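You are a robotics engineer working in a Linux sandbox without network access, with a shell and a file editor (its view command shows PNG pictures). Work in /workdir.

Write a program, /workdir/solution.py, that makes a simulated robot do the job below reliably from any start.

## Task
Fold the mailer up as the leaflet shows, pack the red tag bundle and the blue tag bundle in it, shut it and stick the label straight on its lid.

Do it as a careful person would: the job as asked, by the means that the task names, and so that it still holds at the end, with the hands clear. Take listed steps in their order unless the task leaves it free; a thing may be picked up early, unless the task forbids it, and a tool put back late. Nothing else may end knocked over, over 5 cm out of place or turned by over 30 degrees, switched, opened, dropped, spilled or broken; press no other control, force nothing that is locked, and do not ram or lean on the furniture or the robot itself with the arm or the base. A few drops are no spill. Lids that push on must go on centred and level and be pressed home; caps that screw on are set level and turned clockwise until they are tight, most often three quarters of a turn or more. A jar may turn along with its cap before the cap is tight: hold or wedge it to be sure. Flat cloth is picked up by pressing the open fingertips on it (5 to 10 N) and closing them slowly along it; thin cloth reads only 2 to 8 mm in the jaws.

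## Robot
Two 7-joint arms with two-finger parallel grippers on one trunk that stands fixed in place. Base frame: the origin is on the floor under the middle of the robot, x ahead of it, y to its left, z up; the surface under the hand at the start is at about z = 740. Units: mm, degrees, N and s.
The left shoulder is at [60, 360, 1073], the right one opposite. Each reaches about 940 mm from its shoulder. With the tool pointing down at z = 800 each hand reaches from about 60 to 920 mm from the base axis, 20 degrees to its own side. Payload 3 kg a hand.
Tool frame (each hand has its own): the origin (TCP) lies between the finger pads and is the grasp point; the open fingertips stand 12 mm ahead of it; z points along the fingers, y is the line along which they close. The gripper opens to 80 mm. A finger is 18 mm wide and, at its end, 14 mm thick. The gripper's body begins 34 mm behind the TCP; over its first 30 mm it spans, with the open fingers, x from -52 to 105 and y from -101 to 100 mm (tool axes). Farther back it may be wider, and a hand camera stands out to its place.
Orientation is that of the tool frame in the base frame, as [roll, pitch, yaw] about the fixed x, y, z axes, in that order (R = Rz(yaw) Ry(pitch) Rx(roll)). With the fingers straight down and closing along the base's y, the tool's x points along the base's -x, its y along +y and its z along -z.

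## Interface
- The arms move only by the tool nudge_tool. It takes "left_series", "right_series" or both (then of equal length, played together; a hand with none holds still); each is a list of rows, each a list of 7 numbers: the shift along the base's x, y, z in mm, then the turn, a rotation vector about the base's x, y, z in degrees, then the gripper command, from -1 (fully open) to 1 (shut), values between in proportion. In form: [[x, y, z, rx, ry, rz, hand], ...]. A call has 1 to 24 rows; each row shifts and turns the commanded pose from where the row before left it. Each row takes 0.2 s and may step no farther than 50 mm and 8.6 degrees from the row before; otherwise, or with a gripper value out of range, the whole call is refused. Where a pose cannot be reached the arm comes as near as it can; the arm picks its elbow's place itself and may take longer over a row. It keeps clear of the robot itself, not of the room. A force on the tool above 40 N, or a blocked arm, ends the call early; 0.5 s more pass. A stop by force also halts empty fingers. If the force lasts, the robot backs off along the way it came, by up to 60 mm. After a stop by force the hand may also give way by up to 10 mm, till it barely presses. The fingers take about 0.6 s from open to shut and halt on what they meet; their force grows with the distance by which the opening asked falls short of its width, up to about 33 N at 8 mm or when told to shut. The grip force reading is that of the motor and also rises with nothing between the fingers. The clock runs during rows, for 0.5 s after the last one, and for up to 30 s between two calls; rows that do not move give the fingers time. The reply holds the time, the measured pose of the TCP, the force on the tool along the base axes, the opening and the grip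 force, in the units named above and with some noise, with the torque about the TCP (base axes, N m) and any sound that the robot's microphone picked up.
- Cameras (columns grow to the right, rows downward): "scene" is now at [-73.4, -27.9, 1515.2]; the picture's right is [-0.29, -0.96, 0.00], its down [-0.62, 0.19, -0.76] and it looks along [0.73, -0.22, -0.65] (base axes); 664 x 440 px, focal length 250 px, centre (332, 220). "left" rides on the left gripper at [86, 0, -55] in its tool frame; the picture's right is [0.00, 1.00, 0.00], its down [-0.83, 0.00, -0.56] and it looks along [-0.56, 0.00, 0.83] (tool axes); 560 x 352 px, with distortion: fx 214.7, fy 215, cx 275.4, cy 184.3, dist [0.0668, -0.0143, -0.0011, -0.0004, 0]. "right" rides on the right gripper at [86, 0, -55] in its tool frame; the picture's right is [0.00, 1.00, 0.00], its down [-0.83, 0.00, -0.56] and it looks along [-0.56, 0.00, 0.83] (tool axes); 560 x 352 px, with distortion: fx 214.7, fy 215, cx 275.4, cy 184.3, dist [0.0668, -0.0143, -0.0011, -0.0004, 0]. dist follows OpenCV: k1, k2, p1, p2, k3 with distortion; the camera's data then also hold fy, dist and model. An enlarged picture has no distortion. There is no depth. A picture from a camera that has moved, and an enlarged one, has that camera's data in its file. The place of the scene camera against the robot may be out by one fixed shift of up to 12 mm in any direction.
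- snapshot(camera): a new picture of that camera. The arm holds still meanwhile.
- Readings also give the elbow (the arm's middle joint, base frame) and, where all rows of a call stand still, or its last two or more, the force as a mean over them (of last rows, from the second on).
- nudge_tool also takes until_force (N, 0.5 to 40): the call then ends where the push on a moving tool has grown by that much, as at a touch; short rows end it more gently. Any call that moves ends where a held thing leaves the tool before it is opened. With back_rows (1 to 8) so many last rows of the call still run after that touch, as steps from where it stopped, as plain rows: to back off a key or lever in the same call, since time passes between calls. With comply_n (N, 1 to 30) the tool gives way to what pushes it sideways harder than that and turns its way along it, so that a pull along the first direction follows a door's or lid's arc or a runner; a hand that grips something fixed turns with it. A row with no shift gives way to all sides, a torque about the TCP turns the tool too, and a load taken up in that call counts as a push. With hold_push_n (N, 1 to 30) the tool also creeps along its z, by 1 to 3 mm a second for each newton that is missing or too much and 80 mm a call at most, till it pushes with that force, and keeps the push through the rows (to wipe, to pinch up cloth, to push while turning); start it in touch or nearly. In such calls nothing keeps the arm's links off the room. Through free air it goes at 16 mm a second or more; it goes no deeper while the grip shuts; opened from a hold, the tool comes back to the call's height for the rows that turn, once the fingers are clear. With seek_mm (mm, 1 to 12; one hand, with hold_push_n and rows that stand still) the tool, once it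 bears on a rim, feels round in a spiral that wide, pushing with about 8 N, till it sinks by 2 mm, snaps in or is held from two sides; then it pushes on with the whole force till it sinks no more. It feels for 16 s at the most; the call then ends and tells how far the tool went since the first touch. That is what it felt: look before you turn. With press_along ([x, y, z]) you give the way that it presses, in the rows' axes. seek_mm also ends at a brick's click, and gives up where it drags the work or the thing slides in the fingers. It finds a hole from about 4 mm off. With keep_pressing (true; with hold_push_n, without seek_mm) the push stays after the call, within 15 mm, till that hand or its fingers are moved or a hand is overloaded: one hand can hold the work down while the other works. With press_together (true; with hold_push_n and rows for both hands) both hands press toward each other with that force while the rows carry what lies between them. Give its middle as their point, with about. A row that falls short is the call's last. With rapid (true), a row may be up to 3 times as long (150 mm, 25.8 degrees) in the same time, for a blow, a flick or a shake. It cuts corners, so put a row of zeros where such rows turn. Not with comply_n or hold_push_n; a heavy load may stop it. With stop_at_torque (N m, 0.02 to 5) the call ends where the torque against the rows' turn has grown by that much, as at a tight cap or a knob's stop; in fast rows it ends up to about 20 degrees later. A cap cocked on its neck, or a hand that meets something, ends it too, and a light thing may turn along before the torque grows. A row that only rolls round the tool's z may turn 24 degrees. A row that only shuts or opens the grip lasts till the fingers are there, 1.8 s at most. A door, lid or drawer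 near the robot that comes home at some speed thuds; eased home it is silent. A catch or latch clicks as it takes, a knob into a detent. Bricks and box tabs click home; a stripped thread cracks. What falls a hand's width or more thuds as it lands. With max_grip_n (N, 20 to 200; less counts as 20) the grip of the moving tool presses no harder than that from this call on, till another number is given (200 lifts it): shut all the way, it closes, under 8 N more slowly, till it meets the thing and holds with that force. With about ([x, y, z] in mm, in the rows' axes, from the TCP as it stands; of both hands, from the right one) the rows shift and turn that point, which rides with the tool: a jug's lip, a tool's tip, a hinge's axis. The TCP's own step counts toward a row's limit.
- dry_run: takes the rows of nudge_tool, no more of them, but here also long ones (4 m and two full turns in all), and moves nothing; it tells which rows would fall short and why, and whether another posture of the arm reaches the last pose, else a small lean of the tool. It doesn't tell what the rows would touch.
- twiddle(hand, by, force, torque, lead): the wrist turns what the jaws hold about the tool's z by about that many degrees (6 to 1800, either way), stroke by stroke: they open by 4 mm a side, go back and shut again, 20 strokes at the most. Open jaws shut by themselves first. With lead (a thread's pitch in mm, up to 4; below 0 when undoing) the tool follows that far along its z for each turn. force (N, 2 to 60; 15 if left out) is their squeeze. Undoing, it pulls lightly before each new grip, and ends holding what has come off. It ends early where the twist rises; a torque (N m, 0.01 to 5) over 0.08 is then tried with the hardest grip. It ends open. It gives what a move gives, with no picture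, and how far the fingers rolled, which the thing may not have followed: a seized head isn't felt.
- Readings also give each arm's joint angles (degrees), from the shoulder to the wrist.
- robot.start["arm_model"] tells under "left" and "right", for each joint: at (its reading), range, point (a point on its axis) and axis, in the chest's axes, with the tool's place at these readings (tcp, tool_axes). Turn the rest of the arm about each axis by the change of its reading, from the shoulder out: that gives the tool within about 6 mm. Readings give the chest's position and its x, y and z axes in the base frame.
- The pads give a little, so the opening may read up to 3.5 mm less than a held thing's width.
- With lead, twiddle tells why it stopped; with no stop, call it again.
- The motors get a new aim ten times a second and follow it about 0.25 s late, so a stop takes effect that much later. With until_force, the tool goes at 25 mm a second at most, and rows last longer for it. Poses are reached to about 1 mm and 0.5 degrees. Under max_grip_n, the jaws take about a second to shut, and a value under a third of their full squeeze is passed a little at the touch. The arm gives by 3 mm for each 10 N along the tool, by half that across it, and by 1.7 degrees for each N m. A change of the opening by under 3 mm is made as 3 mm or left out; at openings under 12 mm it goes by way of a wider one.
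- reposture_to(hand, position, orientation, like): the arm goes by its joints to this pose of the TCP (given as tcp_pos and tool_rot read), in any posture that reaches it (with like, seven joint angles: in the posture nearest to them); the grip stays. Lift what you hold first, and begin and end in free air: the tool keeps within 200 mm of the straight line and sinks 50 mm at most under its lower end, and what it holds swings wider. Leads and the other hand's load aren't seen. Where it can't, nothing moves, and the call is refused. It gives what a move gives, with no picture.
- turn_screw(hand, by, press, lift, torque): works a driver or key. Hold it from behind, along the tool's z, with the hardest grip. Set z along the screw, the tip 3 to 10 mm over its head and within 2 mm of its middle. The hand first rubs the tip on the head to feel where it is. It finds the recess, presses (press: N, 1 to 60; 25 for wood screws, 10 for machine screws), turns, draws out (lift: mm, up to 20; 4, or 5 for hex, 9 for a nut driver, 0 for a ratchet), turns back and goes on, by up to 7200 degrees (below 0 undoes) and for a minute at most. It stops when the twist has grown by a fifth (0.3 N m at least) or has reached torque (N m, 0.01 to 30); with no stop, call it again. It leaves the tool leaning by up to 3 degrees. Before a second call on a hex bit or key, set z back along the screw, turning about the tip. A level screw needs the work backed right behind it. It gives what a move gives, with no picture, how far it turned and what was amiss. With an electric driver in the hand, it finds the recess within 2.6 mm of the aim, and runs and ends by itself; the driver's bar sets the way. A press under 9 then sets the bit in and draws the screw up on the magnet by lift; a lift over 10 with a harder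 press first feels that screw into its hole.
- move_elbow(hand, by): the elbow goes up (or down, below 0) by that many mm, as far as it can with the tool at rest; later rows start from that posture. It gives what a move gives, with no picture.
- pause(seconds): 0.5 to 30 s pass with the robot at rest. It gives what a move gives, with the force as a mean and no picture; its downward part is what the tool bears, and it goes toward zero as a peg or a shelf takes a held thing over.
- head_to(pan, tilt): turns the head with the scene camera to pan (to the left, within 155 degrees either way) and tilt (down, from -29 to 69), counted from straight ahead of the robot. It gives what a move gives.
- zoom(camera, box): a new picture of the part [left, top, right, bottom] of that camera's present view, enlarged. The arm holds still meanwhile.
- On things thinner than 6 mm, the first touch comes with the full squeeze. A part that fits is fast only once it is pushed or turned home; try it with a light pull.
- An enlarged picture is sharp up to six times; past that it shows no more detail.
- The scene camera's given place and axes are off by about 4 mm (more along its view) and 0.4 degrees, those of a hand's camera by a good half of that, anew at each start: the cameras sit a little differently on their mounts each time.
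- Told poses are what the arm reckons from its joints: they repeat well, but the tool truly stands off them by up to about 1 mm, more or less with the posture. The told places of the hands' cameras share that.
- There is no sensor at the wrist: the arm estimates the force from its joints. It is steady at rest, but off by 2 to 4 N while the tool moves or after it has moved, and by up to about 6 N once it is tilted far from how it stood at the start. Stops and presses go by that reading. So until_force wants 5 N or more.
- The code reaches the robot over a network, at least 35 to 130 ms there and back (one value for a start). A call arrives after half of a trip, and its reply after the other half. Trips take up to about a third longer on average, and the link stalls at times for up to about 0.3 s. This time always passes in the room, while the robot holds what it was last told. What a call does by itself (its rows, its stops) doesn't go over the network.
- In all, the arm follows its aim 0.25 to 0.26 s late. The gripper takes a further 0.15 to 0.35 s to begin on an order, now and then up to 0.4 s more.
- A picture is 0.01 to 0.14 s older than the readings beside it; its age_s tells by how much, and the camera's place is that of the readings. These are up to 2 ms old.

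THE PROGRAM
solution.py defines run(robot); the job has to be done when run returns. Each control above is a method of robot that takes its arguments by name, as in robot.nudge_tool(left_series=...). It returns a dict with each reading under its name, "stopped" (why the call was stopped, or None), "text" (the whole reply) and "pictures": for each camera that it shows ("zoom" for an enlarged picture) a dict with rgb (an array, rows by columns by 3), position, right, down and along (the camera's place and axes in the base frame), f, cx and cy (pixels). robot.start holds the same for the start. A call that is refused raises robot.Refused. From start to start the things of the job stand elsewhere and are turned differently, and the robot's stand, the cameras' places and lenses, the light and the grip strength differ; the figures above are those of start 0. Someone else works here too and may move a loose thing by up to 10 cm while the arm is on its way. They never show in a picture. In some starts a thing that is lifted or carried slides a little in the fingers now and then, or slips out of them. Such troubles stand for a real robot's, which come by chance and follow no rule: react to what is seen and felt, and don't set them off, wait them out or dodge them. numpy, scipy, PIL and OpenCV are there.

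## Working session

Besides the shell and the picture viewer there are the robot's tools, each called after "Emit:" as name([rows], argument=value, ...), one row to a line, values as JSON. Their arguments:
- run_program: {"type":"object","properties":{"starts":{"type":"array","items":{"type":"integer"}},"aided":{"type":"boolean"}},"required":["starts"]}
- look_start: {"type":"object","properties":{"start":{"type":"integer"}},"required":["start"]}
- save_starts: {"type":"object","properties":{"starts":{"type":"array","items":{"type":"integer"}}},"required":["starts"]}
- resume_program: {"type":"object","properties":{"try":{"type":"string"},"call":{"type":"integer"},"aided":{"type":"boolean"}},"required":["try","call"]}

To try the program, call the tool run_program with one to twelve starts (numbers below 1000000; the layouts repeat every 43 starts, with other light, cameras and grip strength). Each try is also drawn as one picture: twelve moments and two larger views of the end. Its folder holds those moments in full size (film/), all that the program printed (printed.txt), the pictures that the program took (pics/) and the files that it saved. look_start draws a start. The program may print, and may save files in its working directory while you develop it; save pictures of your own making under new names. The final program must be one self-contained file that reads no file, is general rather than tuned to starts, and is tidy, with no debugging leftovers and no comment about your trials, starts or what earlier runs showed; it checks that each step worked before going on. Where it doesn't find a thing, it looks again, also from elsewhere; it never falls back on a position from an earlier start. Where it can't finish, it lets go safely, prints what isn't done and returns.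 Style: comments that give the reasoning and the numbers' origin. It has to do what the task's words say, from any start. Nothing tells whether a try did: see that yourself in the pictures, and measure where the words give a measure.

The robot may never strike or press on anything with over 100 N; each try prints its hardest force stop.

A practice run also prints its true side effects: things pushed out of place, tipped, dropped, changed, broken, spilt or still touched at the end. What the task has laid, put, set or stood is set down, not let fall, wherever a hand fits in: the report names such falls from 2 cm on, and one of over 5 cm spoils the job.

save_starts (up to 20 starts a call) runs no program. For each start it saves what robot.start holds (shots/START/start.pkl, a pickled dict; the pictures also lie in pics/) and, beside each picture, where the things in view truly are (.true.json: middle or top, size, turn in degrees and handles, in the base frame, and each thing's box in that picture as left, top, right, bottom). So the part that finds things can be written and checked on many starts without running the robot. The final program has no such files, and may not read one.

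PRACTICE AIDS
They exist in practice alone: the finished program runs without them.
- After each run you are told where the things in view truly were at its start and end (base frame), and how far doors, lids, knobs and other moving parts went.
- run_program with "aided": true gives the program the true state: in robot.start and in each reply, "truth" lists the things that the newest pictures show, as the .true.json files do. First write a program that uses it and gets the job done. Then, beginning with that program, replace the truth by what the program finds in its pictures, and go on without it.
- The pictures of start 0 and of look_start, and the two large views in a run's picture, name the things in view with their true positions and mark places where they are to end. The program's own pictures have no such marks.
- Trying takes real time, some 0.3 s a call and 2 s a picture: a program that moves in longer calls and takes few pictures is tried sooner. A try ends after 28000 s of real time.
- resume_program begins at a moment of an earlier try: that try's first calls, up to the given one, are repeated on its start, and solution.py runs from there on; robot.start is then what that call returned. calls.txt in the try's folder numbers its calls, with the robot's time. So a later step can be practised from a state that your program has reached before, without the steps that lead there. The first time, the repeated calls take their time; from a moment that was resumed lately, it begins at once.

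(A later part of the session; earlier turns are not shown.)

```bash
cd /workdir; cat src/f_finish.py
```

```text
def lid_lines(lid, tuck):
    """(y, z) of the tuck flap's crease and the directions of lid and flap, with the lid `lid` degrees open."""
    along_lid, along_flap = np.array([-cos(lid), sin(lid)]), np.array([-cos(lid - tuck), sin(lid - tuck)])
    return np.array([DEPTH, RIM]) + LID * along_lid, along_lid, along_flap


def flap_pinch(box, lid, tuck, opening=0, distance=40):
    crease, _, along_flap = lid_lines(lid, tuck)
    y, z = crease + distance * along_flap
    return Section(box(20, 0), box.way(0, -1), box.way(1, 0)).pose(-y, z, 90 - lid + tuck, opening, pitch=10)


def span(box, lid, tuck, on_lid=40, opening=None, roll=None):
    """The rear fingertip on the lid, `on_lid` from the flap's crease, and the front one 25 mm down the flap."""
    crease, along_lid, along_flap = lid_lines(lid, tuck)
    rear = crease - on_lid * along_lid + HALF_CARD * along_lid[::-1] * (1, -1)
    gap = rear - (crease + 25 * along_flap + HALF_CARD * along_flap[::-1] * (1, -1))
    opening = np.hypot(*gap) if opening is None else opening
    roll = np.degrees(np.arctan2(gap[1], gap[0])) if roll is None else roll
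    return Section(box(0, 0), box.way(0, -1), box.way(1, 0)).pose(
        -rear[0], rear[1], roll, opening, -opening / 2, TIP + 9 * sin(12), pitch=12)


LABEL_PITCH = -45   # the wrist leans to the left: off the wall, and bent enough however the feeder is turned
LABEL_X = 20.5      # the leaflet shows the label this far right of the lid's middle
LID_TOP = RIM + HALF_CARD


def label_end(frame, z, fold, roll, opening=0, pitch=LABEL_PITCH, deeper=0):
    """The lower pad under the free end of a label that lies at height z and is bent up by `fold`.

    The label bends 28 mm from that end, which rests 11 mm up the pad, or so much `deeper`.
    """
    section = Section(frame(0, -14.2, z - HALF_CARD), frame.way(0, 1), frame.way(1, 0))
    return section.arc(28.3, fold, -roll, opening, -opening / 2, TIP - 11 - deeper, pitch)


def label_slope(frame, z, slope, roll, pitch=LABEL_PITCH, deeper=0):
    """The same pinch on a label that touches only with its far edge and rises from there by `slope`."""
    section = Section(frame(0, 42.5, z - HALF_CARD), frame.way(0, 1), frame.way(1, 0))
    return section.arc(85, slope, -roll, 0, 0, TIP - 11 - deeper, pitch)


def inching(start, end):
    """Openings for rows in which one pad has to stay put: the fingers may lag the arm by 0.75 s."""
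    return np.repeat(steps(start, end, 4), 4)


class Job(Folding):
    """Shutting and labelling, and the order of it all."""

    def anchor(self):
        """Hold the box down with the left fingertips on the outer edge of its left wall, clear of the lid."""
        arms = self.arms
        for _ in range(3):
            self.set_wings()
            # With less lean the two wrists meet; with more, the box creeps out from under the fingertips.
            axes = downward(self.box.way(-1, 0), self.box.way(-1, 0), 38)
            at = lambda z: Pose(self.box(-WIDTH, 0, z), axes, 76).backed(TIP)
            arms.swing_to('left', at(130).shifted(self.box.way(-40, 0)), AT_ANCHOR)
            arms.settle('left', at(68))
            if self.unmoved('right'):
                arms.go('left', [at(52)] * 2, step=3)       # presses with about 15 N
                return
            self.weigh_anchor()
        raise Trouble('the box does not stay in its place')

    def weigh_anchor(self):
        self.arms.go('left', [self.arms.aim['left'].raised(z) for z in (22, 112)])

    def crease_tuck(self):
        """Fold the tuck flap forward. The lid leans back meanwhile, which spares the wrist that much roll."""
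        arms = self.arms
        self.anchor()
        box = self.box
        arms.swing_to('right', flap_pinch(box, 90, 0, distance=110), AT_TUCK)
        arms.go('right', [flap_pinch(box, 90, 0, 60, 90), flap_pinch(box, 90, 0, 60)])
        arms.grip('right', 0)
        self.pinches('right', 'tuck flap')
        arms.go('right', [flap_pinch(box, 90 + 50 * fold / 107, fold) for fold in steps(0, 107, 7)])
        arms.wait(2)
        arms.go('right', [flap_pinch(box, np.interp(fold, (62, 107), (90, 140)), fold) for fold in steps(107, 62, 7)]
                + [flap_pinch(box, 90, 62, 30)] * 3 + [flap_pinch(box, 96, 62, 50, 85)])
        self.folds.update(lid=-14, tuck=57)
        self.weigh_anchor()
        self.rest('right')
        self.rest('left')

    def lower_lid(self):
        """Draw the lid forward, bend the tuck flap in between two fingertips, feed it behind the front wall."""
        arms, box, bent = self.arms, self.box, 120
        pull, first = lambda lid: span(box, lid, 60, 9, 80, -15), 102 - self.folds['lid']
        arms.swing_to('right', pull(114).raised(70), (18, 32, 0, 92, 16, 60, -65))
        arms.go('right', [pull(first).raised(40)] + [pull(lid) for lid in (first, *steps(first, 43, 5))])
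        arms.go('right', [span(box, 42, 45, opening=80), span(box, 42, 45)])
        arms.go('right', [span(box, np.interp(tuck, (45, bent), (42, 35)), tuck) for tuck in steps(45, bent, 6)])
        arms.go('right', [span(box, lid, bent) for lid in steps(35, 21, 2)])
        # The flap's tip is 13 mm in. The front finger swings off it while the rear one takes the lid on down.
        press = lambda lid: span(box, lid, bent, opening=np.interp(lid, (4, 12), (20, 54)),
                                 roll=np.interp(lid, (2, 15, 21), (0, -18, 12)))
        arms.go('right', [press(21)] * 2 + [press(lid) for lid in (*steps(21, 15, 1.5), *steps(15, -4, 2))])
        arms.go('right', press(0).raised(15))

    def shut(self):
        arms = self.arms
        for _ in range(3):
            self.anchor()
            jammed = True
            with contextlib.suppress(Trouble):
                self.lower_lid()
                jammed = False
            arms.go('right', [arms.aim['right'].opened(70).raised(z) for z in (0, 0, 150)])
            self.weigh_anchor()
            self.rest('left')
            arms.go('right', [self.over_flap('right', 230)] * 2)
            # A lid whose flap has missed springs far up. The last 10 degrees do not show in the outline.
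            view = arms.look('right')
            fit = max((Fit([view], MAILER, self.box, {**self.folds, 'lid': lid, 'tuck': 90}, {'lid': 15, 'tuck': 15})
                       for lid in (80, 60, 40, 20)), key=Fit.merit)
            self.box, self.folds = fit.frame, fit.folds
            if self.folds['lid'] > 72 and not jammed:
                self.folds.update(lid=90, tuck=90)
                return
        raise Trouble('the lid does not stay shut')

    def find_label(self):
        """Look at the label from above; if it is not there, look for it anew."""
        for _ in range(2):
            self.rest('right')
            # The room's wall may be 125 mm from the label, so the hand stays within the feeder's own outline.
            self.arms.go('right', [Pose(self.label(0, 0, 200) + 45 * Y, downward(-Y, Y, 15), 80)] * 2)
            found = see_label(self.arms.look('right'), self.edge)
            self.rest('right')
            if found:
                self.label = found
                return
            self.seek_label()

    def take_label(self):
        """Lift the label's free end on the lower pad till it lies flat there, pinch it and peel the label off."""
        arms, roll = self.arms, 30
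        lift = lambda fold, opening: label_end(self.label, FEEDER_HEIGHT, fold, roll, opening)
        for _ in range(4):
            self.find_label()
            outside = lift(-15, 60).shifted(self.label.way(0, -25))
            arms.swing_to('right', outside.raised(55), arms.roomy_posture('right', outside.raised(35)))
            check = fit_label(arms.look('right'), self.label, FEEDER_HEIGHT)
            if check.support < 10 or check.frame.gap(self.label, 40) > 10:      # it has been moved meanwhile
                continue
            arms.settle('right', outside)
            arms.go('right', [lift(fold, 60) for fold in (-15, *steps(-15, 90 - roll, 8))], step=8)
            arms.go('right', [lift(90 - roll, opening) for opening in inching(60, 0)])
            arms.go('right', [label_slope(self.label, FEEDER_HEIGHT, slope, roll) for slope in (22, 35, 50)], step=5)
            arms.go('right', [arms.aim['right'].shifted(self.label.way(0, -15, z)) for z in (25, 25)], step=10)
            view = arms.look('right')
            bed = np.array([self.label(x, y, FEEDER_HEIGHT) for x in range(-20, 21, 5) for y in range(10, 36, 5)])
            if view.sample(view.paper, view.project(bed)).mean() < .4:
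                return
        raise Trouble('the label does not come off the feeder')

    def label_place(self):
        return Frame(*self.box(LABEL_X, 0)[:2], self.box.yaw)

    def sight_label(self):
        """Measure the box and how the label sits in the pinch, both in one picture from the left hand."""
        arms = self.arms
        # Its face is square to that camera, with the table behind it.
        shown = Pose((max(430, self.edge + 70), -130, TABLE + 200), downward(-X, -Y, 40), 0)
        arms.swing_to('right', shown, AT_REST)
        for aside in (30, 90):
            arms.go('left', [Pose(shown.place + (aside, 150, 130), downward(Y, Y, 15), 80)] * 2)
            # Seen as if the hand held it flat on the table, it is measured like anything that lies there.
            view = self.measure('left').views[0].carried(arms.pose('right'), label_slope(Frame(0, 0, 0), 0, 0, 90))
            fit = max((fit_label(view, Frame(-40 * sin(skew), 40 * cos(skew) - 40, skew), 0) for skew in (0, -18, 18)),
                      key=lambda fit: fit.support)
            if fit.support >= 15:
                self.rest('left')
                return fit
        raise Trouble('the label does not show in the hand')

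    def bring_label(self):
        """Hold the label over its place. Gives the frame to lay it in, the most roll, and how it is held."""
        arms = self.arms
        for _ in range(3):
            # The hand makes up for what the label has slid and turned in the pinch.
            held = self.sight_label().frame
            x, y, _ = held.to_own(Z * TABLE - Y * 42.5)
            goal, pitch, deeper = Frame(*self.label_place()(x, 0)[:2], self.box.yaw), LABEL_PITCH - wrap(held.yaw), y + 42.5
            roll = np.interp(pitch, (-70, -45), (48, 58))       # the low side of the hand just clears the table
            over = label_slope(goal, LID_TOP + 30, 32, roll, pitch, deeper)
            arms.swing_to('right', over.raised(45), arms.roomy_posture('right', over))
            arms.go('right', [over] * 2)
            if self.unmoved('right'):
                return goal, roll, pitch, deeper
            arms.go('right', over.raised(100))
        raise Trouble('the box does not stay in its place')

    def stick_label(self):
        """Touch the lid with the label's far edge, roll the label down on it and get the pad off the glue."""
        arms, (goal, most, pitch, deeper) = self.arms, self.bring_label()
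        slope = lambda z, angle: label_slope(goal, LID_TOP + z, angle, most, pitch, deeper)
        end = lambda fold, roll, opening, z=0, share=1: label_end(goal, LID_TOP + z, fold, roll, opening, pitch, deeper * share)
        # Until its far part lies on the lid, the label would turn on an opened pad. Bent this steeply, it gets
        # there as soon as the back of the lower finger does, whose corner is 11 mm from the bend.
        steep = np.clip(np.degrees(np.arctan2(FINGER, 11 - deeper)), 50, 85)
        arms.settle('right', slope(15, 37))
        arms.go('right', [slope(0, angle) for angle in steps(40, 20, 3)] + [
            end(fold, min(90 - fold, most), 0, z) for fold, z in ((38, 9), (19 + steep / 2, 5), (steep, 2), (steep, -1))],
            step=3, swing=4)
        # The glue holds on the pad about as well as on the lid. So the hand stands up until the free fingertip
        # holds the label down, and only then does the other finger draw away.
        arms.go('right', [end(steep, 90 - steep, opening, -.5) for opening in inching(0, 40)]
                + [end(steep + (28 - steep) * t, 90 - steep + (steep - 95.5) * t, 40, 0, 1 - t) for t in steps(0, 1, .1)])
        holding = arms.aim['right']
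        away = holding.axes[:, 1] * np.sign(holding.axes[:, 1] @ goal.way(0, -1))
        arms.go('right', [holding.shifted(away * (opening - 40) / 2).opened(opening) for opening in (*steps(40, 70, 3), 70, 70)])
        arms.go('right', [arms.aim['right'].raised(z) for z in (10, 25, 55, 85)])

    def smooth_label(self):
        """Press the label on at six places, with about 10 N each."""
        arms = self.arms
        press = lambda x, z, opening: Pose(self.box(LABEL_X + x, 0, LID_TOP + z + TIP), downward(self.box.way(1, 0)), opening)
        above = lambda: self.over_flap('right', 170).shifted(self.box.way(-80, 0))
        arms.swing_to('right', above(), AT_REST)       # the elbow comes in from the wall
        arms.wait(.5)
        self.measure('right')
        for x, opening in ((-15, 50), (15, 50), (15, 0), (-15, 0)):
            arms.settle('right', press(x, 12, opening))
            arms.go('right', [press(x, -5, opening)] * 3 + [press(x, 12, opening)], step=3)
        arms.go('right', [above()] * 2)
        fit = fit_label(self.measure('right').views[0], self.label_place(), LID_TOP)
        self.rest('right')
        if fit.support < 20 or fit.frame.gap(self.label_place(), 50) > 15:
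            raise Trouble('the label does not lie straight in its place')

    def let_go(self):
        """Set down a bundle that is still held, then open both hands and lift them clear."""
        arms = self.arms
        failures = (Trouble, arms.robot.Refused)
        arms.sync(*HANDS)
        with contextlib.suppress(*failures):
            if self.holds_bundle():
                arms.feel('left', arms.aim['left'].raised(TABLE + TIP + 5 - arms.aim['left'].place[2]))
        for hand in HANDS:
            with contextlib.suppress(*failures):
                held = arms.aim[hand].opened(min(arms.opening(hand) + 20, 80))
                clear = held.backed(40)
                arms.go(hand, [held] * 4 + [clear, clear.raised(max(TABLE + 260 - clear.place[2], 0))], step=20)

    def plan(self):
        """The steps in the leaflet's order, each with the part of the job that it belongs to."""
        side = lambda hand: [(f'the {hand} wall', step, hand)
                             for step in (self.ears, self.raise_side, self.roll_side, self.lock_side)]
        return [('finding the things', self.survey), ('making room', self.park_bundles),
                *[('the front wall', step) for step in (self.get_hold, self.front_wall, self.take_lid, self.crease_front)],
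                ('the back wall', self.back_wall), *side('right'), ('the left wall', self.change_sides), *side('left'),
                ("the lid's wings", self.wings), ('the tuck flap', self.crease_tuck),
                ('packing the bundles', self.fill), ('shutting the lid', self.shut),
                *[('the label', step) for step in (self.take_label, self.stick_label, self.smooth_label)]]


def run(robot):
    job = Job(robot)
    plan = job.plan()
    for done, (_, step, *arguments) in enumerate(plan):
        try:
            step(*arguments)
        except (Trouble, robot.Refused) as trouble:
            job.let_go()
            print(f"Stopped: {trouble}. Not done: {', '.join(dict.fromkeys(part for part, *_ in plan[done:]))}.")
            return
```

```bash
cd /workdir; cat src/e_job.py | sed -n 1,420p
```

```text
# ------------------------------------------------------------------ the job

SIDE = {'right': 1, 'left': -1}
OTHER = {'right': 'left', 'left': 'right'}
GRIP_X = 50.0       # the front wall and the tuck flap are pinched this far from the middle
BUNDLE_GRIP = 20    # N; the lightest grip that the robot offers
BUNDLE_OPENING = 56     # 8 mm to spare on either side; any wider, and a finger would reach the parts behind the slots


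class Bench:
    """What is known about the table, and the ways to find out."""

    def __init__(self, robot):
        self.arms = Arms(robot)
        self.box, self.folds, self.bundles = None, {}, {}
        self.edge = self.leaflet = self.label = self.whole_view = None

    def rest(self, hand, height=290):
        self.arms.swing_to(hand, at_rest(hand, height), AT_REST)

    def overview(self):
        """The work area from the head; hands that are 460 mm up hide none of it."""
        for hand in HANDS:
            self.rest(hand, 460)
        if self.whole_view is None:
            self.arms.call('head_to', pan=0, tilt=48)
            self.whole_view = self.arms.look('scene')
        return self.arms.zoom(self.whole_view, np.array([580, -40, TABLE]), 680)

    def hand_views(self):
        """Pictures from both hands that cover the work area between them."""
        for hand, y, camera in (('left', 330, Y), ('right', -330, -Y), ('left', 330, -X), ('right', -330, -X)):
            self.rest(hand)
            self.arms.go(hand, Pose((500, y, TABLE + 290), downward(camera), 80))
            view = self.arms.look(hand)
            self.rest(hand)
            yield view

    def seek(self, what, see, view=None):
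        """The first thing that `see` finds, from the head or else from the hands."""
        found = see(view or self.overview())
        views = self.hand_views()
        while not found:
            view = next(views, None)
            if view is None:
                raise Trouble(f'the {what} is nowhere to be seen')
            found = see(view)
        return found

    def seek_blank(self, view=None):
        self.box = self.seek('flat mailer', lambda v: see_blank(v, self.edge), view).frame

    def seek_label(self, view=None):
        self.label = self.seek('label', lambda v: see_label(v, self.edge), view)

    def seek_bundle(self, colour, view=None):
        # Farther left than the left hand's resting place stand other red and blue things.
        self.bundles[colour] = self.seek(colour + ' bundle', lambda v: next(
            (frame for frame in see_bundles(v, colour, self.edge) if frame.y < 560), None), view)

    def survey(self):
        view = self.overview()
        self.edge = self.seek("table's edge", see_edge, view)
        self.leaflet = see_leaflet(view, self.edge)
        self.seek_blank(view)
        self.seek_label(view)
        for colour in ('red', 'blue'):
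            self.seek_bundle(colour, view)
        # The head's camera may be out by 20 mm, a hand's by a quarter of that.
        rough = self.edge
        self.edge = next((x for x in map(see_edge, self.hand_views()) if x and abs(x - rough) < 45), None)
        if self.edge is None:
            raise Trouble("the hands' cameras do not find the table's edge where the head's does")

    def calibrate(self):
        """Find how each hand's camera sits, from the flat blank seen with the hand turned two ways.

        Tells whether the blank lay still meanwhile.
        """
        views = []
        self.rest('right')
        for hand in HANDS:
            for camera in (-SIDE[hand] * Y, -X):
                self.arms.go(hand, [Pose(self.box(0, 40, 170) + 30 * camera, downward(camera), 80)] * 2)
                views.append(self.arms.look(hand))
            self.rest(hand)
        fit = Fit(views, MAILER, self.box, mounts=('left', 'left', 'right', 'right'))
        if fit.support < 600 or fit.bare > .02:
            return False
        self.box = fit.frame
        self.arms.mounts.update(fit.mounts)
        return True

    def measure(self, hand, **loose):
        """Bring the mailer's place and the named folds up to date from where that hand is."""
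        loose = {name.replace('_', ' '): spread for name, spread in loose.items()}
        # A fold that has been worked is known to a few degrees; an untouched one is flat.
        loose = {**{name: 3 for name in self.folds}, **loose}
        folds = {name: self.folds.get(name, 0) for name in loose}
        view = self.arms.look(hand)
        fit_from = lambda start: Fit([view], MAILER, start, folds, loose, reaches=(24, 12, 6, 3, 2))
        fit = fit_from(self.box)
        if fit.support < 90 or fit.bare > .03:      # it may have been moved: try from where most card shows, too
            start, _ = search(view, view.card - view.table.astype(float), MAILER, folds, self.box, 130, 40)
            fit = max(fit, fit_from(start), key=Fit.merit)
        if fit.frame.gap(self.box) > 10:        # a fold may have taken up some of that first misfit
            fit = max(fit, fit_from(fit.frame), key=Fit.merit)
        if fit.support < 40 or fit.bare > .1:
            raise Trouble('the mailer is not as it should be by now')
        self.box, self.folds = fit.frame, fit.folds
        return fit

    def unmoved(self, *hands):
        """Whether the mailer still lies where it was measured, as seen from a hand that is about to touch it."""
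        fit = Fit([self.arms.look(hand) for hand in hands], MAILER, self.box, self.folds)
        return fit.support >= 25 and fit.bare < .05 and fit.frame.gap(self.box) < 12

    def has_left(self, view, fold, was):
        """Whether the card is gone from where it would stand out, were that fold still at the angle `was`."""
        then, now = (view.cover(MAILER.polygons(self.box, folds)) for folds in ({**self.folds, fold: was}, self.folds))
        beyond = (then > now) & view.clear
        return beyond.sum() > 100 and view.card[beyond].mean() < .5

    def look_down(self, hand, **loose):
        """Measure the mailer from above the upright lid, whose flap reaches up to 214 mm."""
        self.arms.go(hand, [Pose(self.box(0, 0, 260), downward(self.box.way(0, -1)), 80)] * 2)
        return self.measure(hand, **loose)

    def watch(self):
        """Measure the mailer from the right hand's resting place, which is out of the left hand's way."""
        self.arms.go('right', Pose(at_rest('right', 290).place, downward(-Y), 80))
        self.measure('right')

    def carry_box(self, goal):
        """Take the box to another place by its finished right wall, gripped in front of the wing."""
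        arms, start = self.arms, self.box
        grip = lambda box, opening=0, height=44: wall_grip(box, 'right', opening, height, -36)
        arms.go('right', [grip(start, 30, 245), grip(start, 30, 90), grip(start, 30)] + [grip(start)] * 4)
        arms.go('right', [grip(start.toward(goal, t)) for t in steps(0, 1, .1)])
        arms.go('right', [grip(goal, 30)] * 3 + [grip(goal, 30, 245)])
        self.box = goal


class Bundles(Bench):
    """Moving the tag bundles."""

    def bundle_grip(self, bundle, offset):
        """The left hand's grip across a bundle, `offset` from its middle toward the camera's end."""
        bearing = np.degrees(np.arctan2(*(bundle.origin - SHOULDER['left'])[1::-1]))
        # The last joint is in the middle of its range with the camera 140 degrees round from the arm.
        camera = heading(bearing + 140 + wrap(bundle.yaw - bearing - 140, 180))
        for lean in (0, 8, 15, 22):     # a far bundle is reached with the wrist leaning back
            axes = downward(camera, camera * np.sign(camera @ -heading(bearing)), lean)
            pose = Pose(bundle(0, 0, 5 + TIP * cos(lean) + 9 * sin(lean)) + camera * offset, axes, BUNDLE_OPENING)
            if max(stretch('left', pose), stretch('left', pose.raised(120))) < 700:
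                break
        return pose

    def holds_bundle(self):
        return self.arms.aim['left'].opening == 0 and 32 < self.arms.opening('left') < 46

    def sight_bundle(self, colour, offset, height):
        """Look at a bundle from that height over its grip; tells whether it lies where it was last seen."""
        last = self.bundles[colour]
        self.arms.settle('left', self.bundle_grip(last, offset).raised(height))
        near = [frame for frame in see_bundles(self.arms.look('left'), colour, self.edge) if frame.gap(last, 0) < 150]
        if near:
            self.bundles[colour] = Frame(near[0].x, near[0].y, last.yaw + wrap(near[0].yaw - last.yaw, 180))
        elif height > 100:
            self.seek_bundle(colour)
        return bool(near) and self.bundles[colour].gap(last, 46) < height / 4

    def take_bundle(self, colour, offset):
        """Pick it up; gives the grip as it would be with the bundle lying at the base's origin."""
        arms = self.arms
        for _ in range(8):
            if not (self.sight_bundle(colour, offset, 120) and self.sight_bundle(colour, offset, 40)):
                continue
            bundle = self.bundles[colour]
            grip = self.bundle_grip(bundle, offset)
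            with contextlib.suppress(Trouble):      # a finger that lands on it shows in the opening below
                arms.go('left', [grip.raised(25), grip, grip], step=10)
                arms.grip('left', 0, 5, max_grip_n=BUNDLE_GRIP)
            if self.holds_bundle():
                own = Frame(bundle.x, bundle.y, bundle.yaw + 180 * (grip.axes[:, 0] @ bundle.way(1, 0) < 0))
                return Pose(own.to_own(grip.place), own.axes.T @ grip.axes, 0)
            self.drop_grip()
        raise Trouble(f'the {colour} bundle could not be gripped')

    @staticmethod
    def carrying(grip, frame, height):
        """The hand's pose that has the bundle at that frame, with its underside so high."""
        return Pose(frame.to_base(grip.place) + Z * height, frame.axes @ grip.axes, 0)

    def drop_grip(self):
        self.arms.grip('left', BUNDLE_OPENING)
        self.arms.go('left', self.arms.aim['left'].raised(120), max_grip_n=200)

    def park_bundles(self):
        """Set both bundles down to the left of where the mailer is folded."""
        # Another job's parts lie there, from 108 to 302 mm behind the table's edge. The strip before them
        # serves unless it is too near the shoulder for the elbow; then the strip behind them is within reach.
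        if self.edge > 360:
            slots = [Frame(self.edge + 46, y, 90) for y in (490, 380)]
        else:
            slots = [Frame(self.edge + 365, y, 180) for y in (420, 340)]
        for colour, slot in zip(sorted(self.bundles, key=lambda c: self.bundles[c].gap(slots[0], 0)), slots):
            for _ in range(4):
                grip = self.take_bundle(colour, 0)
                # Low, so that a slip is harmless, but over the other bundle; first to the strip, then along it.
                way = [self.arms.aim['left'].raised(26),
                       self.carrying(grip, Frame(slot.x, min(self.bundles[colour].y, slot.y), slot.yaw), 26),
                       self.carrying(grip, slot, 26)]
                self.arms.go('left', way, step=30)
                if self.holds_bundle():
                    self.arms.go('left', [self.carrying(grip, slot, .5)] * 2, step=6)
                    self.drop_grip()
                    self.bundles[colour] = slot
                    break
                self.drop_grip()
                self.seek_bundle(colour)
            else:
                raise Trouble(f'the {colour} bundle keeps slipping out')

    def pack(self, colour, x):
        """Lay a bundle on the mailer's floor, lengthwise from front to back, at that x."""
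        arms = self.arms
        # Gripped near its front end, the hand stays clear of the lid.
        grip = self.take_bundle(colour, 30)
        at = lambda x, y, z: self.carrying(grip, Frame(*self.box(x, y)[:2], self.box.yaw - 90), z)
        lifted = arms.aim['left'].raised(26)
        arms.go('left', [lifted, lifted.shifted(Y * min(0, 270 - lifted.place[1]))], step=30)
        self.watch()
        arms.go('left', [at(-190, -30, 26), at(-150, -70, 80), at(x, -57, 80)], step=30)
        if self.holds_bundle():
            self.watch()        # the bundle would hide a box that has been moved away from the left camera
            arms.go('left', [at(x, -57, 80)] * 2, step=30)
            self.measure('left')
            # The palm meets the front wall's top with the bundle 6 mm over the floor. A bundle that has slid
            # forward in the fingers lands on that wall instead, and is tried again farther in.
            for y in (3, 10, 17):
                arms.go('left', [at(x, y - 30, 78), at(x, y, 74), at(x, y, 74)], step=20)
                arms.feel('left', at(x, y, 8.5))
                if arms.aim['left'].place[2] < at(x, y, 40).place[2]:
                    break
            else:
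                raise Trouble(f'the {colour} bundle does not go into the box')
            # Pushed against the back wall, it leaves room for the tuck flap.
            arms.go('left', [arms.aim['left'].shifted(self.box.way(0, 6, .5))] * 2, step=3)
            arms.grip('left', 45)
        arms.go('left', [at(x, y, z).opened(45) for y, z in ((3, 70), (-20, 230))], max_grip_n=200)

    def shift_back(self, x):
        """Grip a bundle that lies against the front wall, at that x, and take it to the back wall."""
        arms = self.arms
        at = lambda y, z, opening: Pose(self.box(x, y, z), downward(self.box.way(0, -1)), opening)
        arms.go('left', [at(-50, 230, 48), at(-34, 90, 48), at(-34, 90, 48)])
        arms.feel('left', at(-34, 26, 48))
        arms.grip('left', 0, 5, max_grip_n=BUNDLE_GRIP)
        arms.go('left', [arms.aim['left'].shifted(self.box.way(0, 13, 1))] * 2, step=3)
        arms.grip('left', 45)
        arms.go('left', [at(-27, 90, 45), at(-50, 230, 45)], max_grip_n=200)

    def make_room(self, colour):
        """The hand reaches 102 mm to either side of a bundle, lower than the walls' tops."""
        if (abs(self.box.to_own(self.bundles[colour].origin)[:2]) < (200, 165)).all():
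            self.look_down('right')
            self.carry_box(Frame(*self.box(0, 100)[:2], self.box.yaw))
            self.rest('right')

    def fill(self):
        """Pack until both bundles are seen in the box, clear of the tuck flap's way down the front wall."""
        inside, colour = {}, 'red'
        for _ in range(8):
            if colour:
                self.make_room(colour)
                self.pack(colour, -30 if any(x > 0 for x, _ in inside.values()) else 30)
            view, packed = self.look_down('left').views[0], colour
            inside = {colour: place for colour in self.bundles if (place := see_packed(view, colour, self.box))}
            colour = next((colour for colour in self.bundles if colour not in inside), None)
            if colour:
                self.rest('left')
                if packed not in inside:
                    self.seek_bundle(colour)
                continue
            x, front = min(inside.values(), key=lambda place: place[1])
            if front > -44:     # against the back wall a bundle ends at -39; the flap takes up from -53 to -50
                return
            self.shift_back(x)
        raise Trouble('the bundles do not get to their places in the box')


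def front_pinch(box, fold, opening=0, height=0, tip=0):
    """The right hand's pinch on the front wall; `tip` raises the floor about the back crease."""
    crease = box(GRIP_X, DEPTH - 2 * DEPTH * cos(tip), height + 2 * DEPTH * sin(tip))
    return Section(crease, box.way(0, 1), box.way(1, 0)).arc(47, fold, fold - 90, opening)


def front_hook(box, fold, out=0):
    """The lower pad under the blank's front edge, which is lifted by `fold` about the back crease."""
    section = Section(box(GRIP_X, DEPTH), box.way(0, 1), box.way(1, 0))
    return section.arc(165 + out, fold, np.interp(fold, (0, 9), (-21, -27)), 56, -28, TIP - 15)


def front_rub(box, fold, out=0):
    """The same from the bare table: the pad's very end pushes on that edge, 3 mm or 7 N, till it gets under it."""
    by = lambda folds, values: np.interp(fold, folds, values)
    section, opening = Section(box(GRIP_X, DEPTH), box.way(0, 1), box.way(1, 0)), by((30, 58), (80, 56))
    return section.arc(165 + out - by((0, 2, 25, 45), (3, 4, 4, 0)), fold, by((13, 35), (-2.6, -27)),
                       opening, -opening / 2, TIP - by((25, 50), (1, 12)))


def tuck_pinch(box, hand, fold, opening=0, height=0, back=0, lag=0, pitch=14, x=GRIP_X):
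    """A pinch 40 mm up the tuck flap, with the back wall and the lid in one plane at `fold`.

    The flap trails that plane by `lag` degrees; `back` withdraws the hand along the flap.
    """
    s = SIDE[hand]
    section = Section(box(s * x, DEPTH, height), box.way(0, -1), box.way(s, 0))
    u = -(WALL + LID) * cos(fold) - (40 + back) * cos(fold - lag)
    h = (WALL + LID) * sin(fold) + (40 + back) * sin(fold - lag)
    return section.pose(u, h + HALF_CARD, fold - lag - 90, opening, pitch=pitch)


def holder(box, hand, opening=0, height=0):
    """The pinch that holds the lid upright, with the wrist leaning away from the other hand.

    The lid's crease gives by 4 degrees, so the back wall then leans out by 2 or 3: the side walls'
    tops only fit between front and back wall while these do not lean in.
    """
    return tuck_pinch(box, hand, 90.3, opening, height, lag=-1.2, pitch=25)


def ear_pose(box, hand, end, wall, fold, radius, height, opening, across=0, ahead=0, yaw=None, pitch=0):
    """A tool point (see Section.pose) on an ear, `radius` from its crease and `height` up the wall.

    `end` is 1 for the back wall and -1 for the front one, which stands at `wall` degrees.
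    """
    s, yaw = SIDE[hand], fold if yaw is None else yaw
    up = box.way(0, end * cos(wall), sin(wall))
    along = lambda a: box.way(s * cos(a), -end * sin(wall) * sin(a), cos(wall) * sin(a))
    axes = tool_axes(-up * cos(pitch) - along(yaw) * sin(pitch), end * along(yaw))
    point = box(85 * s, DEPTH * end, HALF_CARD) + up * height + along(fold) * radius
    return Pose(point - along(yaw - 90) * across - axes[:, 2] * ahead, axes, opening)


def wall_grip(box, hand, opening=0, height=44, y=-8):
    return Pose(box(85 * SIDE[hand], y, height), downward(box.way(0, -1)), opening)


class Folding(Bundles):
    """Folding the blank into an open box.

    A crease keeps about two thirds of what it is bent beyond 14 degrees, so whatever has to
    stand by itself is bent well past its place and then let back.
    """

    def pinches(self, hand, what):
        if not 1.5 < self.arms.opening(hand) < 6:       # the card reads 2.8 mm, empty jaws 0
            raise Trouble(f'the {hand} hand has not got the {what}')

    def stations(self):
        """Where the mailer lies for the first folds, for its right side and for its left side."""
        # 590 mm out, both arms work round it with room to spare; a forearm passes up to 210 mm behind it.
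        x = min(590, self.leaflet - 228)
        # The feeder ends 75 mm left of the label; at the three stations the right hand reaches out that low
        # by 215, 335 and 205 mm.
        clear = self.label.y + 75 + 10
        return (Frame(490 + (self.edge - 285) * .35, max(0, clear + 215), -22),
                Frame(x, max(50, clear + 335), -62), Frame(x, max(-50, clear + 205), -108))

    def slide_blank(self, goal, near, straight):
        """Drag the blank with one fingertip pair of each hand until it is that near to the goal."""
        # Leaning outward keeps the wrists apart; leaning more, the left camera would graze the parts beside it.
        arms, lean = self.arms, {'left': 10, 'right': 16}
        for _ in range(12):
            middle, target = self.box(0, 40), goal(0, 40)     # 105 mm round this point there is card all over
            way, twist = target - middle, wrap(goal.yaw - self.box.yaw)
            if abs(way[0]) < near and abs(way[1]) < 2 * near and abs(twist) < straight:
                return
            # The card lags the fingers by a tenth of the way and a quarter of the turn.
            length = np.linalg.norm(way)
            way *= 1 + min(.1 * length + 4, 12) / max(length, 4)
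            twist = np.clip(1.25 * twist + 8 * np.sign(twist) * (abs(twist) > 4), -70, 70) * (abs(twist) > straight / 2)

            # Where the right hand would meet the feeder, it pulls alone, at the middle.
            alone = np.linalg.norm(middle - 105 * heading(90 - twist / 2) - 55 * Y - self.label(0, 40)) < 205
            twist, aside = (0, {'left': 105 * Y + 10 * Z, 'right': 105 * Y}) if alone else (twist, dict.fromkeys(HANDS, 0))

            def hands(shares, z):
                return {hand: [Pose(middle + way * t - SIDE[hand] * 105 * heading(90 + twist * (t - .5)) + aside[hand] + Z * z,
                                    downward(-SIDE[hand] * Y, -SIDE[hand] * Y, lean[hand]), 0) for t in shares] for hand in HANDS}

            arms.move(**hands([0, 0], 150))
            if self.follow_blank() > 15:        # it has been moved meanwhile
                continue
            arms.move(**hands([0, 0], 23))
            arms.sync(*HANDS)
            arms.move(**hands([0, 0], 14.3), step=3)      # 2.5 mm into the card presses with about 8 N
            with contextlib.suppress(Trouble):      # a stroke that is cut short only leaves more for the next
                arms.move(**hands(steps(0, 1, 8 / (length + 105 * abs(np.radians(twist)) + 1)), 14.3))
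            arms.move(**{hand: arms.aim[hand].raised(10) for hand in HANDS}, step=4)
            arms.move(**{hand: [arms.aim[hand].raised(125)] * 2 for hand in HANDS})
            turned = Frame(0, 0, self.box.yaw + .75 * twist)
            middle = (arms.aim['left'].place + arms.aim['right'].place) / 2 - aside['right']
            self.box = Frame(*(middle - .07 * way - turned.way(0, 40))[:2], turned.yaw)
            self.follow_blank()
        raise Trouble('the blank does not slide into place')

    def follow_blank(self):
        """Find the blank under the raised hands; gives how far it lay from where it was thought to."""
        views, guess = [self.arms.look(hand) for hand in HANDS], self.box
        start, _ = search(views[0], views[0].card - views[0].table.astype(float), MAILER, {}, guess, 120, 40)
        fit = Fit(views, MAILER, start)
        if fit.support > 140 and fit.bare < .04:
            self.box = fit.frame
        else:
            self.seek_blank()
        return self.box.gap(guess)
```

```bash
cd /workdir; cat dev/sw.py dev/kin.py dev/fake.py; cat dev/b.sh; cat dev/ed.py
```

```text
import sys,pickle,glob
exec(open('/workdir/dev/fake.py').read())
exec(''.join(open(f).read() for f in sorted(glob.glob('/workdir/src/[a-y]_*.py'))))
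np.set_printoptions(precision=1, suppress=True, linewidth=160)
def path(h,q0,pose,like,show=True):
    A=ARM[h]; like=np.array(like,float); q,e=A.ik(like,pose.place,pose.axes,pull=like,n=300); q0=np.array(q0,float)
    p0=A.fk(q0)[0]; d=pose.place-p0; off=sink=0
    for t in np.linspace(0,1,21):
        p=A.fk(q0+(q-q0)*t)[0]; s=np.clip((p-p0)@d/(d@d+1e-9),0,1)
        off=max(off,np.linalg.norm(p-p0-d*s)); sink=max(sink,min(p0[2],pose.place[2])-p[2])
    if show: print('goal q',q.round(),'e %.1f off %.0f sink %.0f'%(e,off,sink))
    return q,off,sink
class Arm:
    def __init__(s,m):
        s.at=np.array(m['at']); s.lim=np.array(m['range']); s.pt=np.array(m['point'])+[0,0,1073]; s.ax=np.array(m['axis']); s.ax/=np.linalg.norm(s.ax,axis=1)[:,None]
        s.tcp=np.array(m['tcp'])+[0,0,1073]; s.R0=np.array(m['tool_axes']).T
    def fk(s,q):
        R=np.eye(3); t=np.zeros(3); P=[]; A=[]
        for p,a,d in zip(s.pt,s.ax,np.radians(q-s.at)):
            P.append(R@p+t); A.append(R@a)
            K=np.array([[0,-a[2],a[1]],[a[2],0,-a[0]],[-a[1],a[0],0]]); Q=np.eye(3)+np.sin(d)*K+(1-np.cos(d))*K@K
            t=t+R@(p-Q@p); R=R@Q
        return R@s.tcp+t,R@s.R0,np.array(P),np.array(A)
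    def ik(s,q,p,R,pull=None,n=60):
        q=np.array(q,float)
        for _ in range(n):
            p0,R0,P,A=s.fk(q); e=np.r_[(p-p0)/300,Rot.from_matrix(R@R0.T).as_rotvec()]
            J=np.vstack([np.cross(A,p0-P).T/300,A.T]); Ji=J.T@np.linalg.inv(J@J.T+1e-4*np.eye(6))
            dq=Ji@e
            if pull is not None: dq+=(np.eye(7)-Ji@J)@np.radians(pull-q)*.3
            dq*=min(1,.2/max(abs(dq).max(),1e-9)); q=np.clip(q+np.degrees(dq),*s.lim.T)
            if abs(dq).max()<2e-4: break
        return q,np.linalg.norm(e)*300
    def follow(s,q,poses,step=30,turn=6):
        p0,R0,_,_=s.fk(q); out=[]
        for p,R,*_ in poses:
            v=Rot.from_matrix(R@R0.T).as_rotvec(); n=max(1,math.ceil(np.linalg.norm(p-p0)/step),math.ceil(np.degrees(np.linalg.norm(v))/turn))
            for k in range(1,n+1): q,e=s.ik(q,p0+(p-p0)*k/n,Rot.from_rotvec(v*k/n).as_matrix()@R0)
            p0,R0=p,R; out.append((q,e))
        return out
"""Kinematic stand-in for the robot and clearance models, for offline design."""
import sys; sys.path.insert(0,'/workdir/dev')
from util import start
import numpy as np, math
from scipy.spatial.transform import Rotation as Rot
exec(open('/workdir/dev/kin.py').read())
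ST=start(9); ARM={h:Arm(ST['arm_model'][h]) for h in('left','right')}
def spheres(h,q,w):
    p,R,P,A=ARM[h].fk(q); x,y,z=R.T; out=[]
    def seg(a,b,r,name):
        n=max(2,int(np.linalg.norm(b-a)/22)+1)
        out.extend((*(a+(b-a)*t),r,name) for t in np.linspace(0,1,n))
    seg(P[1]-[0,0,333],P[1],75,0); seg(P[1],P[2],68,1); seg(P[3]-A[3]*55,P[3]+A[3]*55,60,2); seg(P[4]-A[4]*384*np.sign(A[4]@(P[4]-P[3])),P[4],62,3)
    seg(P[4]-A[5]*50,P[4]+A[5]*50,52,4); seg(p-z*245,p-z*135,52,5)
    seg(p-z*68-y*72,p-z*68+y*72,38,6); seg(p-z*66-x*25,p-z*66+x*88,27,7)
    for s in(1,-1): seg(p+z*3+s*y*(w/2+7),p-z*30+s*y*(w/2+12),11,8)
    return np.array(out)
PART='base upper elbow fore wrist flange hand cam finger'.split()
def gap(ql,wl,qr,wr):
    a,b=spheres('left',ql,wl),spheres('right',qr,wr)
    d=np.linalg.norm(a[:,None,:3]-b[None,:,:3],axis=2)-a[:,3,None]-b[None,:,3]; i,j=np.unravel_index(d.argmin(),d.shape)
    return d.min(),PART[int(a[i,4])]+'/'+PART[int(b[j,4])]
def margin(h,q):
    lim=ARM[h].lim; m=np.minimum(q-lim[:,0],lim[:,1]-q); m=np.r_[m,abs(q[5])+5]; return m.min(),m.argmin()+1
import os; VERB=os.environ.get('V')
class Refused(Exception): pass
class Fake:
    Refused=Refused
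    def __init__(s,q=None):
        s.q={h:np.array(q[h] if q else ST[h+'_joint angles'],float) for h in ARM}; s.w={h:80. for h in ARM}; s.reset()
        s.start=dict(s.reply(),arm_model=ST['arm_model'],pictures={})
    def reset(s): s.log=dict(gap=(999,''),left=(999,0),right=(999,0),err=0,low=999,wall=999)
    def watch(s):
        L=s.log; L['gap']=min(L['gap'],gap(s.q['left'],s.w['left'],s.q['right'],s.w['right']))
        for h in ARM:
            L[h]=min(L[h],margin(h,s.q[h])); c=spheres(h,s.q[h],s.w[h]); L['wall']=min(L['wall'],(c[:,1]-c[:,3]).min()+570); c=c[(c[:,4]>0)&(c[:,4]<6)]; L['low']=min(L['low'],(c[:,2]-c[:,3]).min()-740)
    def report(s,tag):
        L=s.log; print('%-10s gap %4.0f %-13s L %3.0f@%d R %3.0f@%d low %3.0f wall %3.0f e%.0f'%(tag,*L['gap'],*L['left'],*L['right'],L['low'],L['wall'],L['err']),*[str(s.q[h].round().astype(int).tolist()).replace(' ','') for h in ARM if VERB]) if VERB or L['gap'][0]<60 or min(L['left'][0],L['right'][0])<20 or L['wall']<20 or L['err']>1 or L['low']<15 else 0; s.reset()
    def reply(s):
        r=dict(stopped=None,text='time_s',truth=[])
        for h in ARM:
            p,R,P,_=ARM[h].fk(s.q[h]); r.update({h+'_tcp_pos':p,h+'_tool_rot':Rot.from_matrix(R).as_euler('xyz',degrees=True),h+'_wrist_force':np.zeros(3),h+'_torque':np.zeros(3),h+'_gripper_width':max(s.w[h],2.8),h+'_gripper_force':0,h+'_joint angles':s.q[h].copy(),h+'_elbow':P[3]})
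        return r
    def nudge_tool(s,left_series=None,right_series=None,**kw):
        rows={h:v for h,v in(('left',left_series),('right',right_series)) if v}; cur={h:ARM[h].fk(s.q[h])[:2] for h in rows}
        for k in range(len(next(iter(rows.values())))):
            for h,v in rows.items():
                r=np.array(v[k]); cur[h]=(cur[h][0]+r[:3],Rot.from_rotvec(np.radians(r[3:6])).as_matrix()@cur[h][1]); s.w[h]=40*(1-r[6])
                if abs(r[:6]).max()>0: s.q[h],e=ARM[h].ik(s.q[h],*cur[h]); s.log['err']=max(s.log['err'],e)
            s.watch()
        return s.reply()
    def reposture_to(s,hand,position,orientation,like=None):
        q0=s.q[hand]; like=np.array(like if like is not None else q0,float)
        q,e=ARM[hand].ik(like,np.array(position),Rot.from_euler('xyz',orientation,degrees=True).as_matrix(),pull=like,n=150); s.log['err']=max(s.log['err'],e)
        for t in np.linspace(0,1,8): s.q[hand]=q0+(q-q0)*t; s.watch()
        return s.reply()
    def pause(s,**k): return s.reply()
    def head_to(s,**k): return s.reply()
#!/bin/bash
# b.sh                      : src + hook
# b.sh RUN CALL "code"      : resume with the state saved at that call
cd /workdir; cat src/[a-y]_*.py dev/hook.py > solution.py
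if [ -n "$1" ]; then python3 - "$@" <<'P'
import sys,glob,pickle
f=sorted(glob.glob(f'/workdir/runs/{sys.argv[1]}*/state_{int(sys.argv[2]):03d}_*.pkl'))[-1]; st=pickle.load(open(f,'rb'))
import numpy as np
def plain(x):
    if isinstance(x,dict): return {k:plain(v) for k,v in x.items()}
    if isinstance(x,(list,tuple)): return [plain(v) for v in x]
    return 1e9 if x==np.inf else float(x)
open('/workdir/solution.py','a').write('QUIET=False\ndef MAIN(job):\n    restore(job,%r)\n    job.arms.robot.n=%s\n'%(plain(st),sys.argv[2])+''.join('    '+l+'\n' for l in sys.argv[3].split('\n')))
P
fi
python3 -m py_compile solution.py
def edit(f,*pairs):
    f='/workdir/'+f; s=open(f).read()
    for a,b in pairs:
        assert s.count(a)==1,(s.count(a),a); s=s.replace(a,b)
    open(f,'w').write(s)
def between(f,a,b,new):
    f='/workdir/'+f; s=open(f).read(); i=s.index(a); j=s.index(b,i) if b else len(s); open(f,'w').write(s[:i]+new+s[j:])
```

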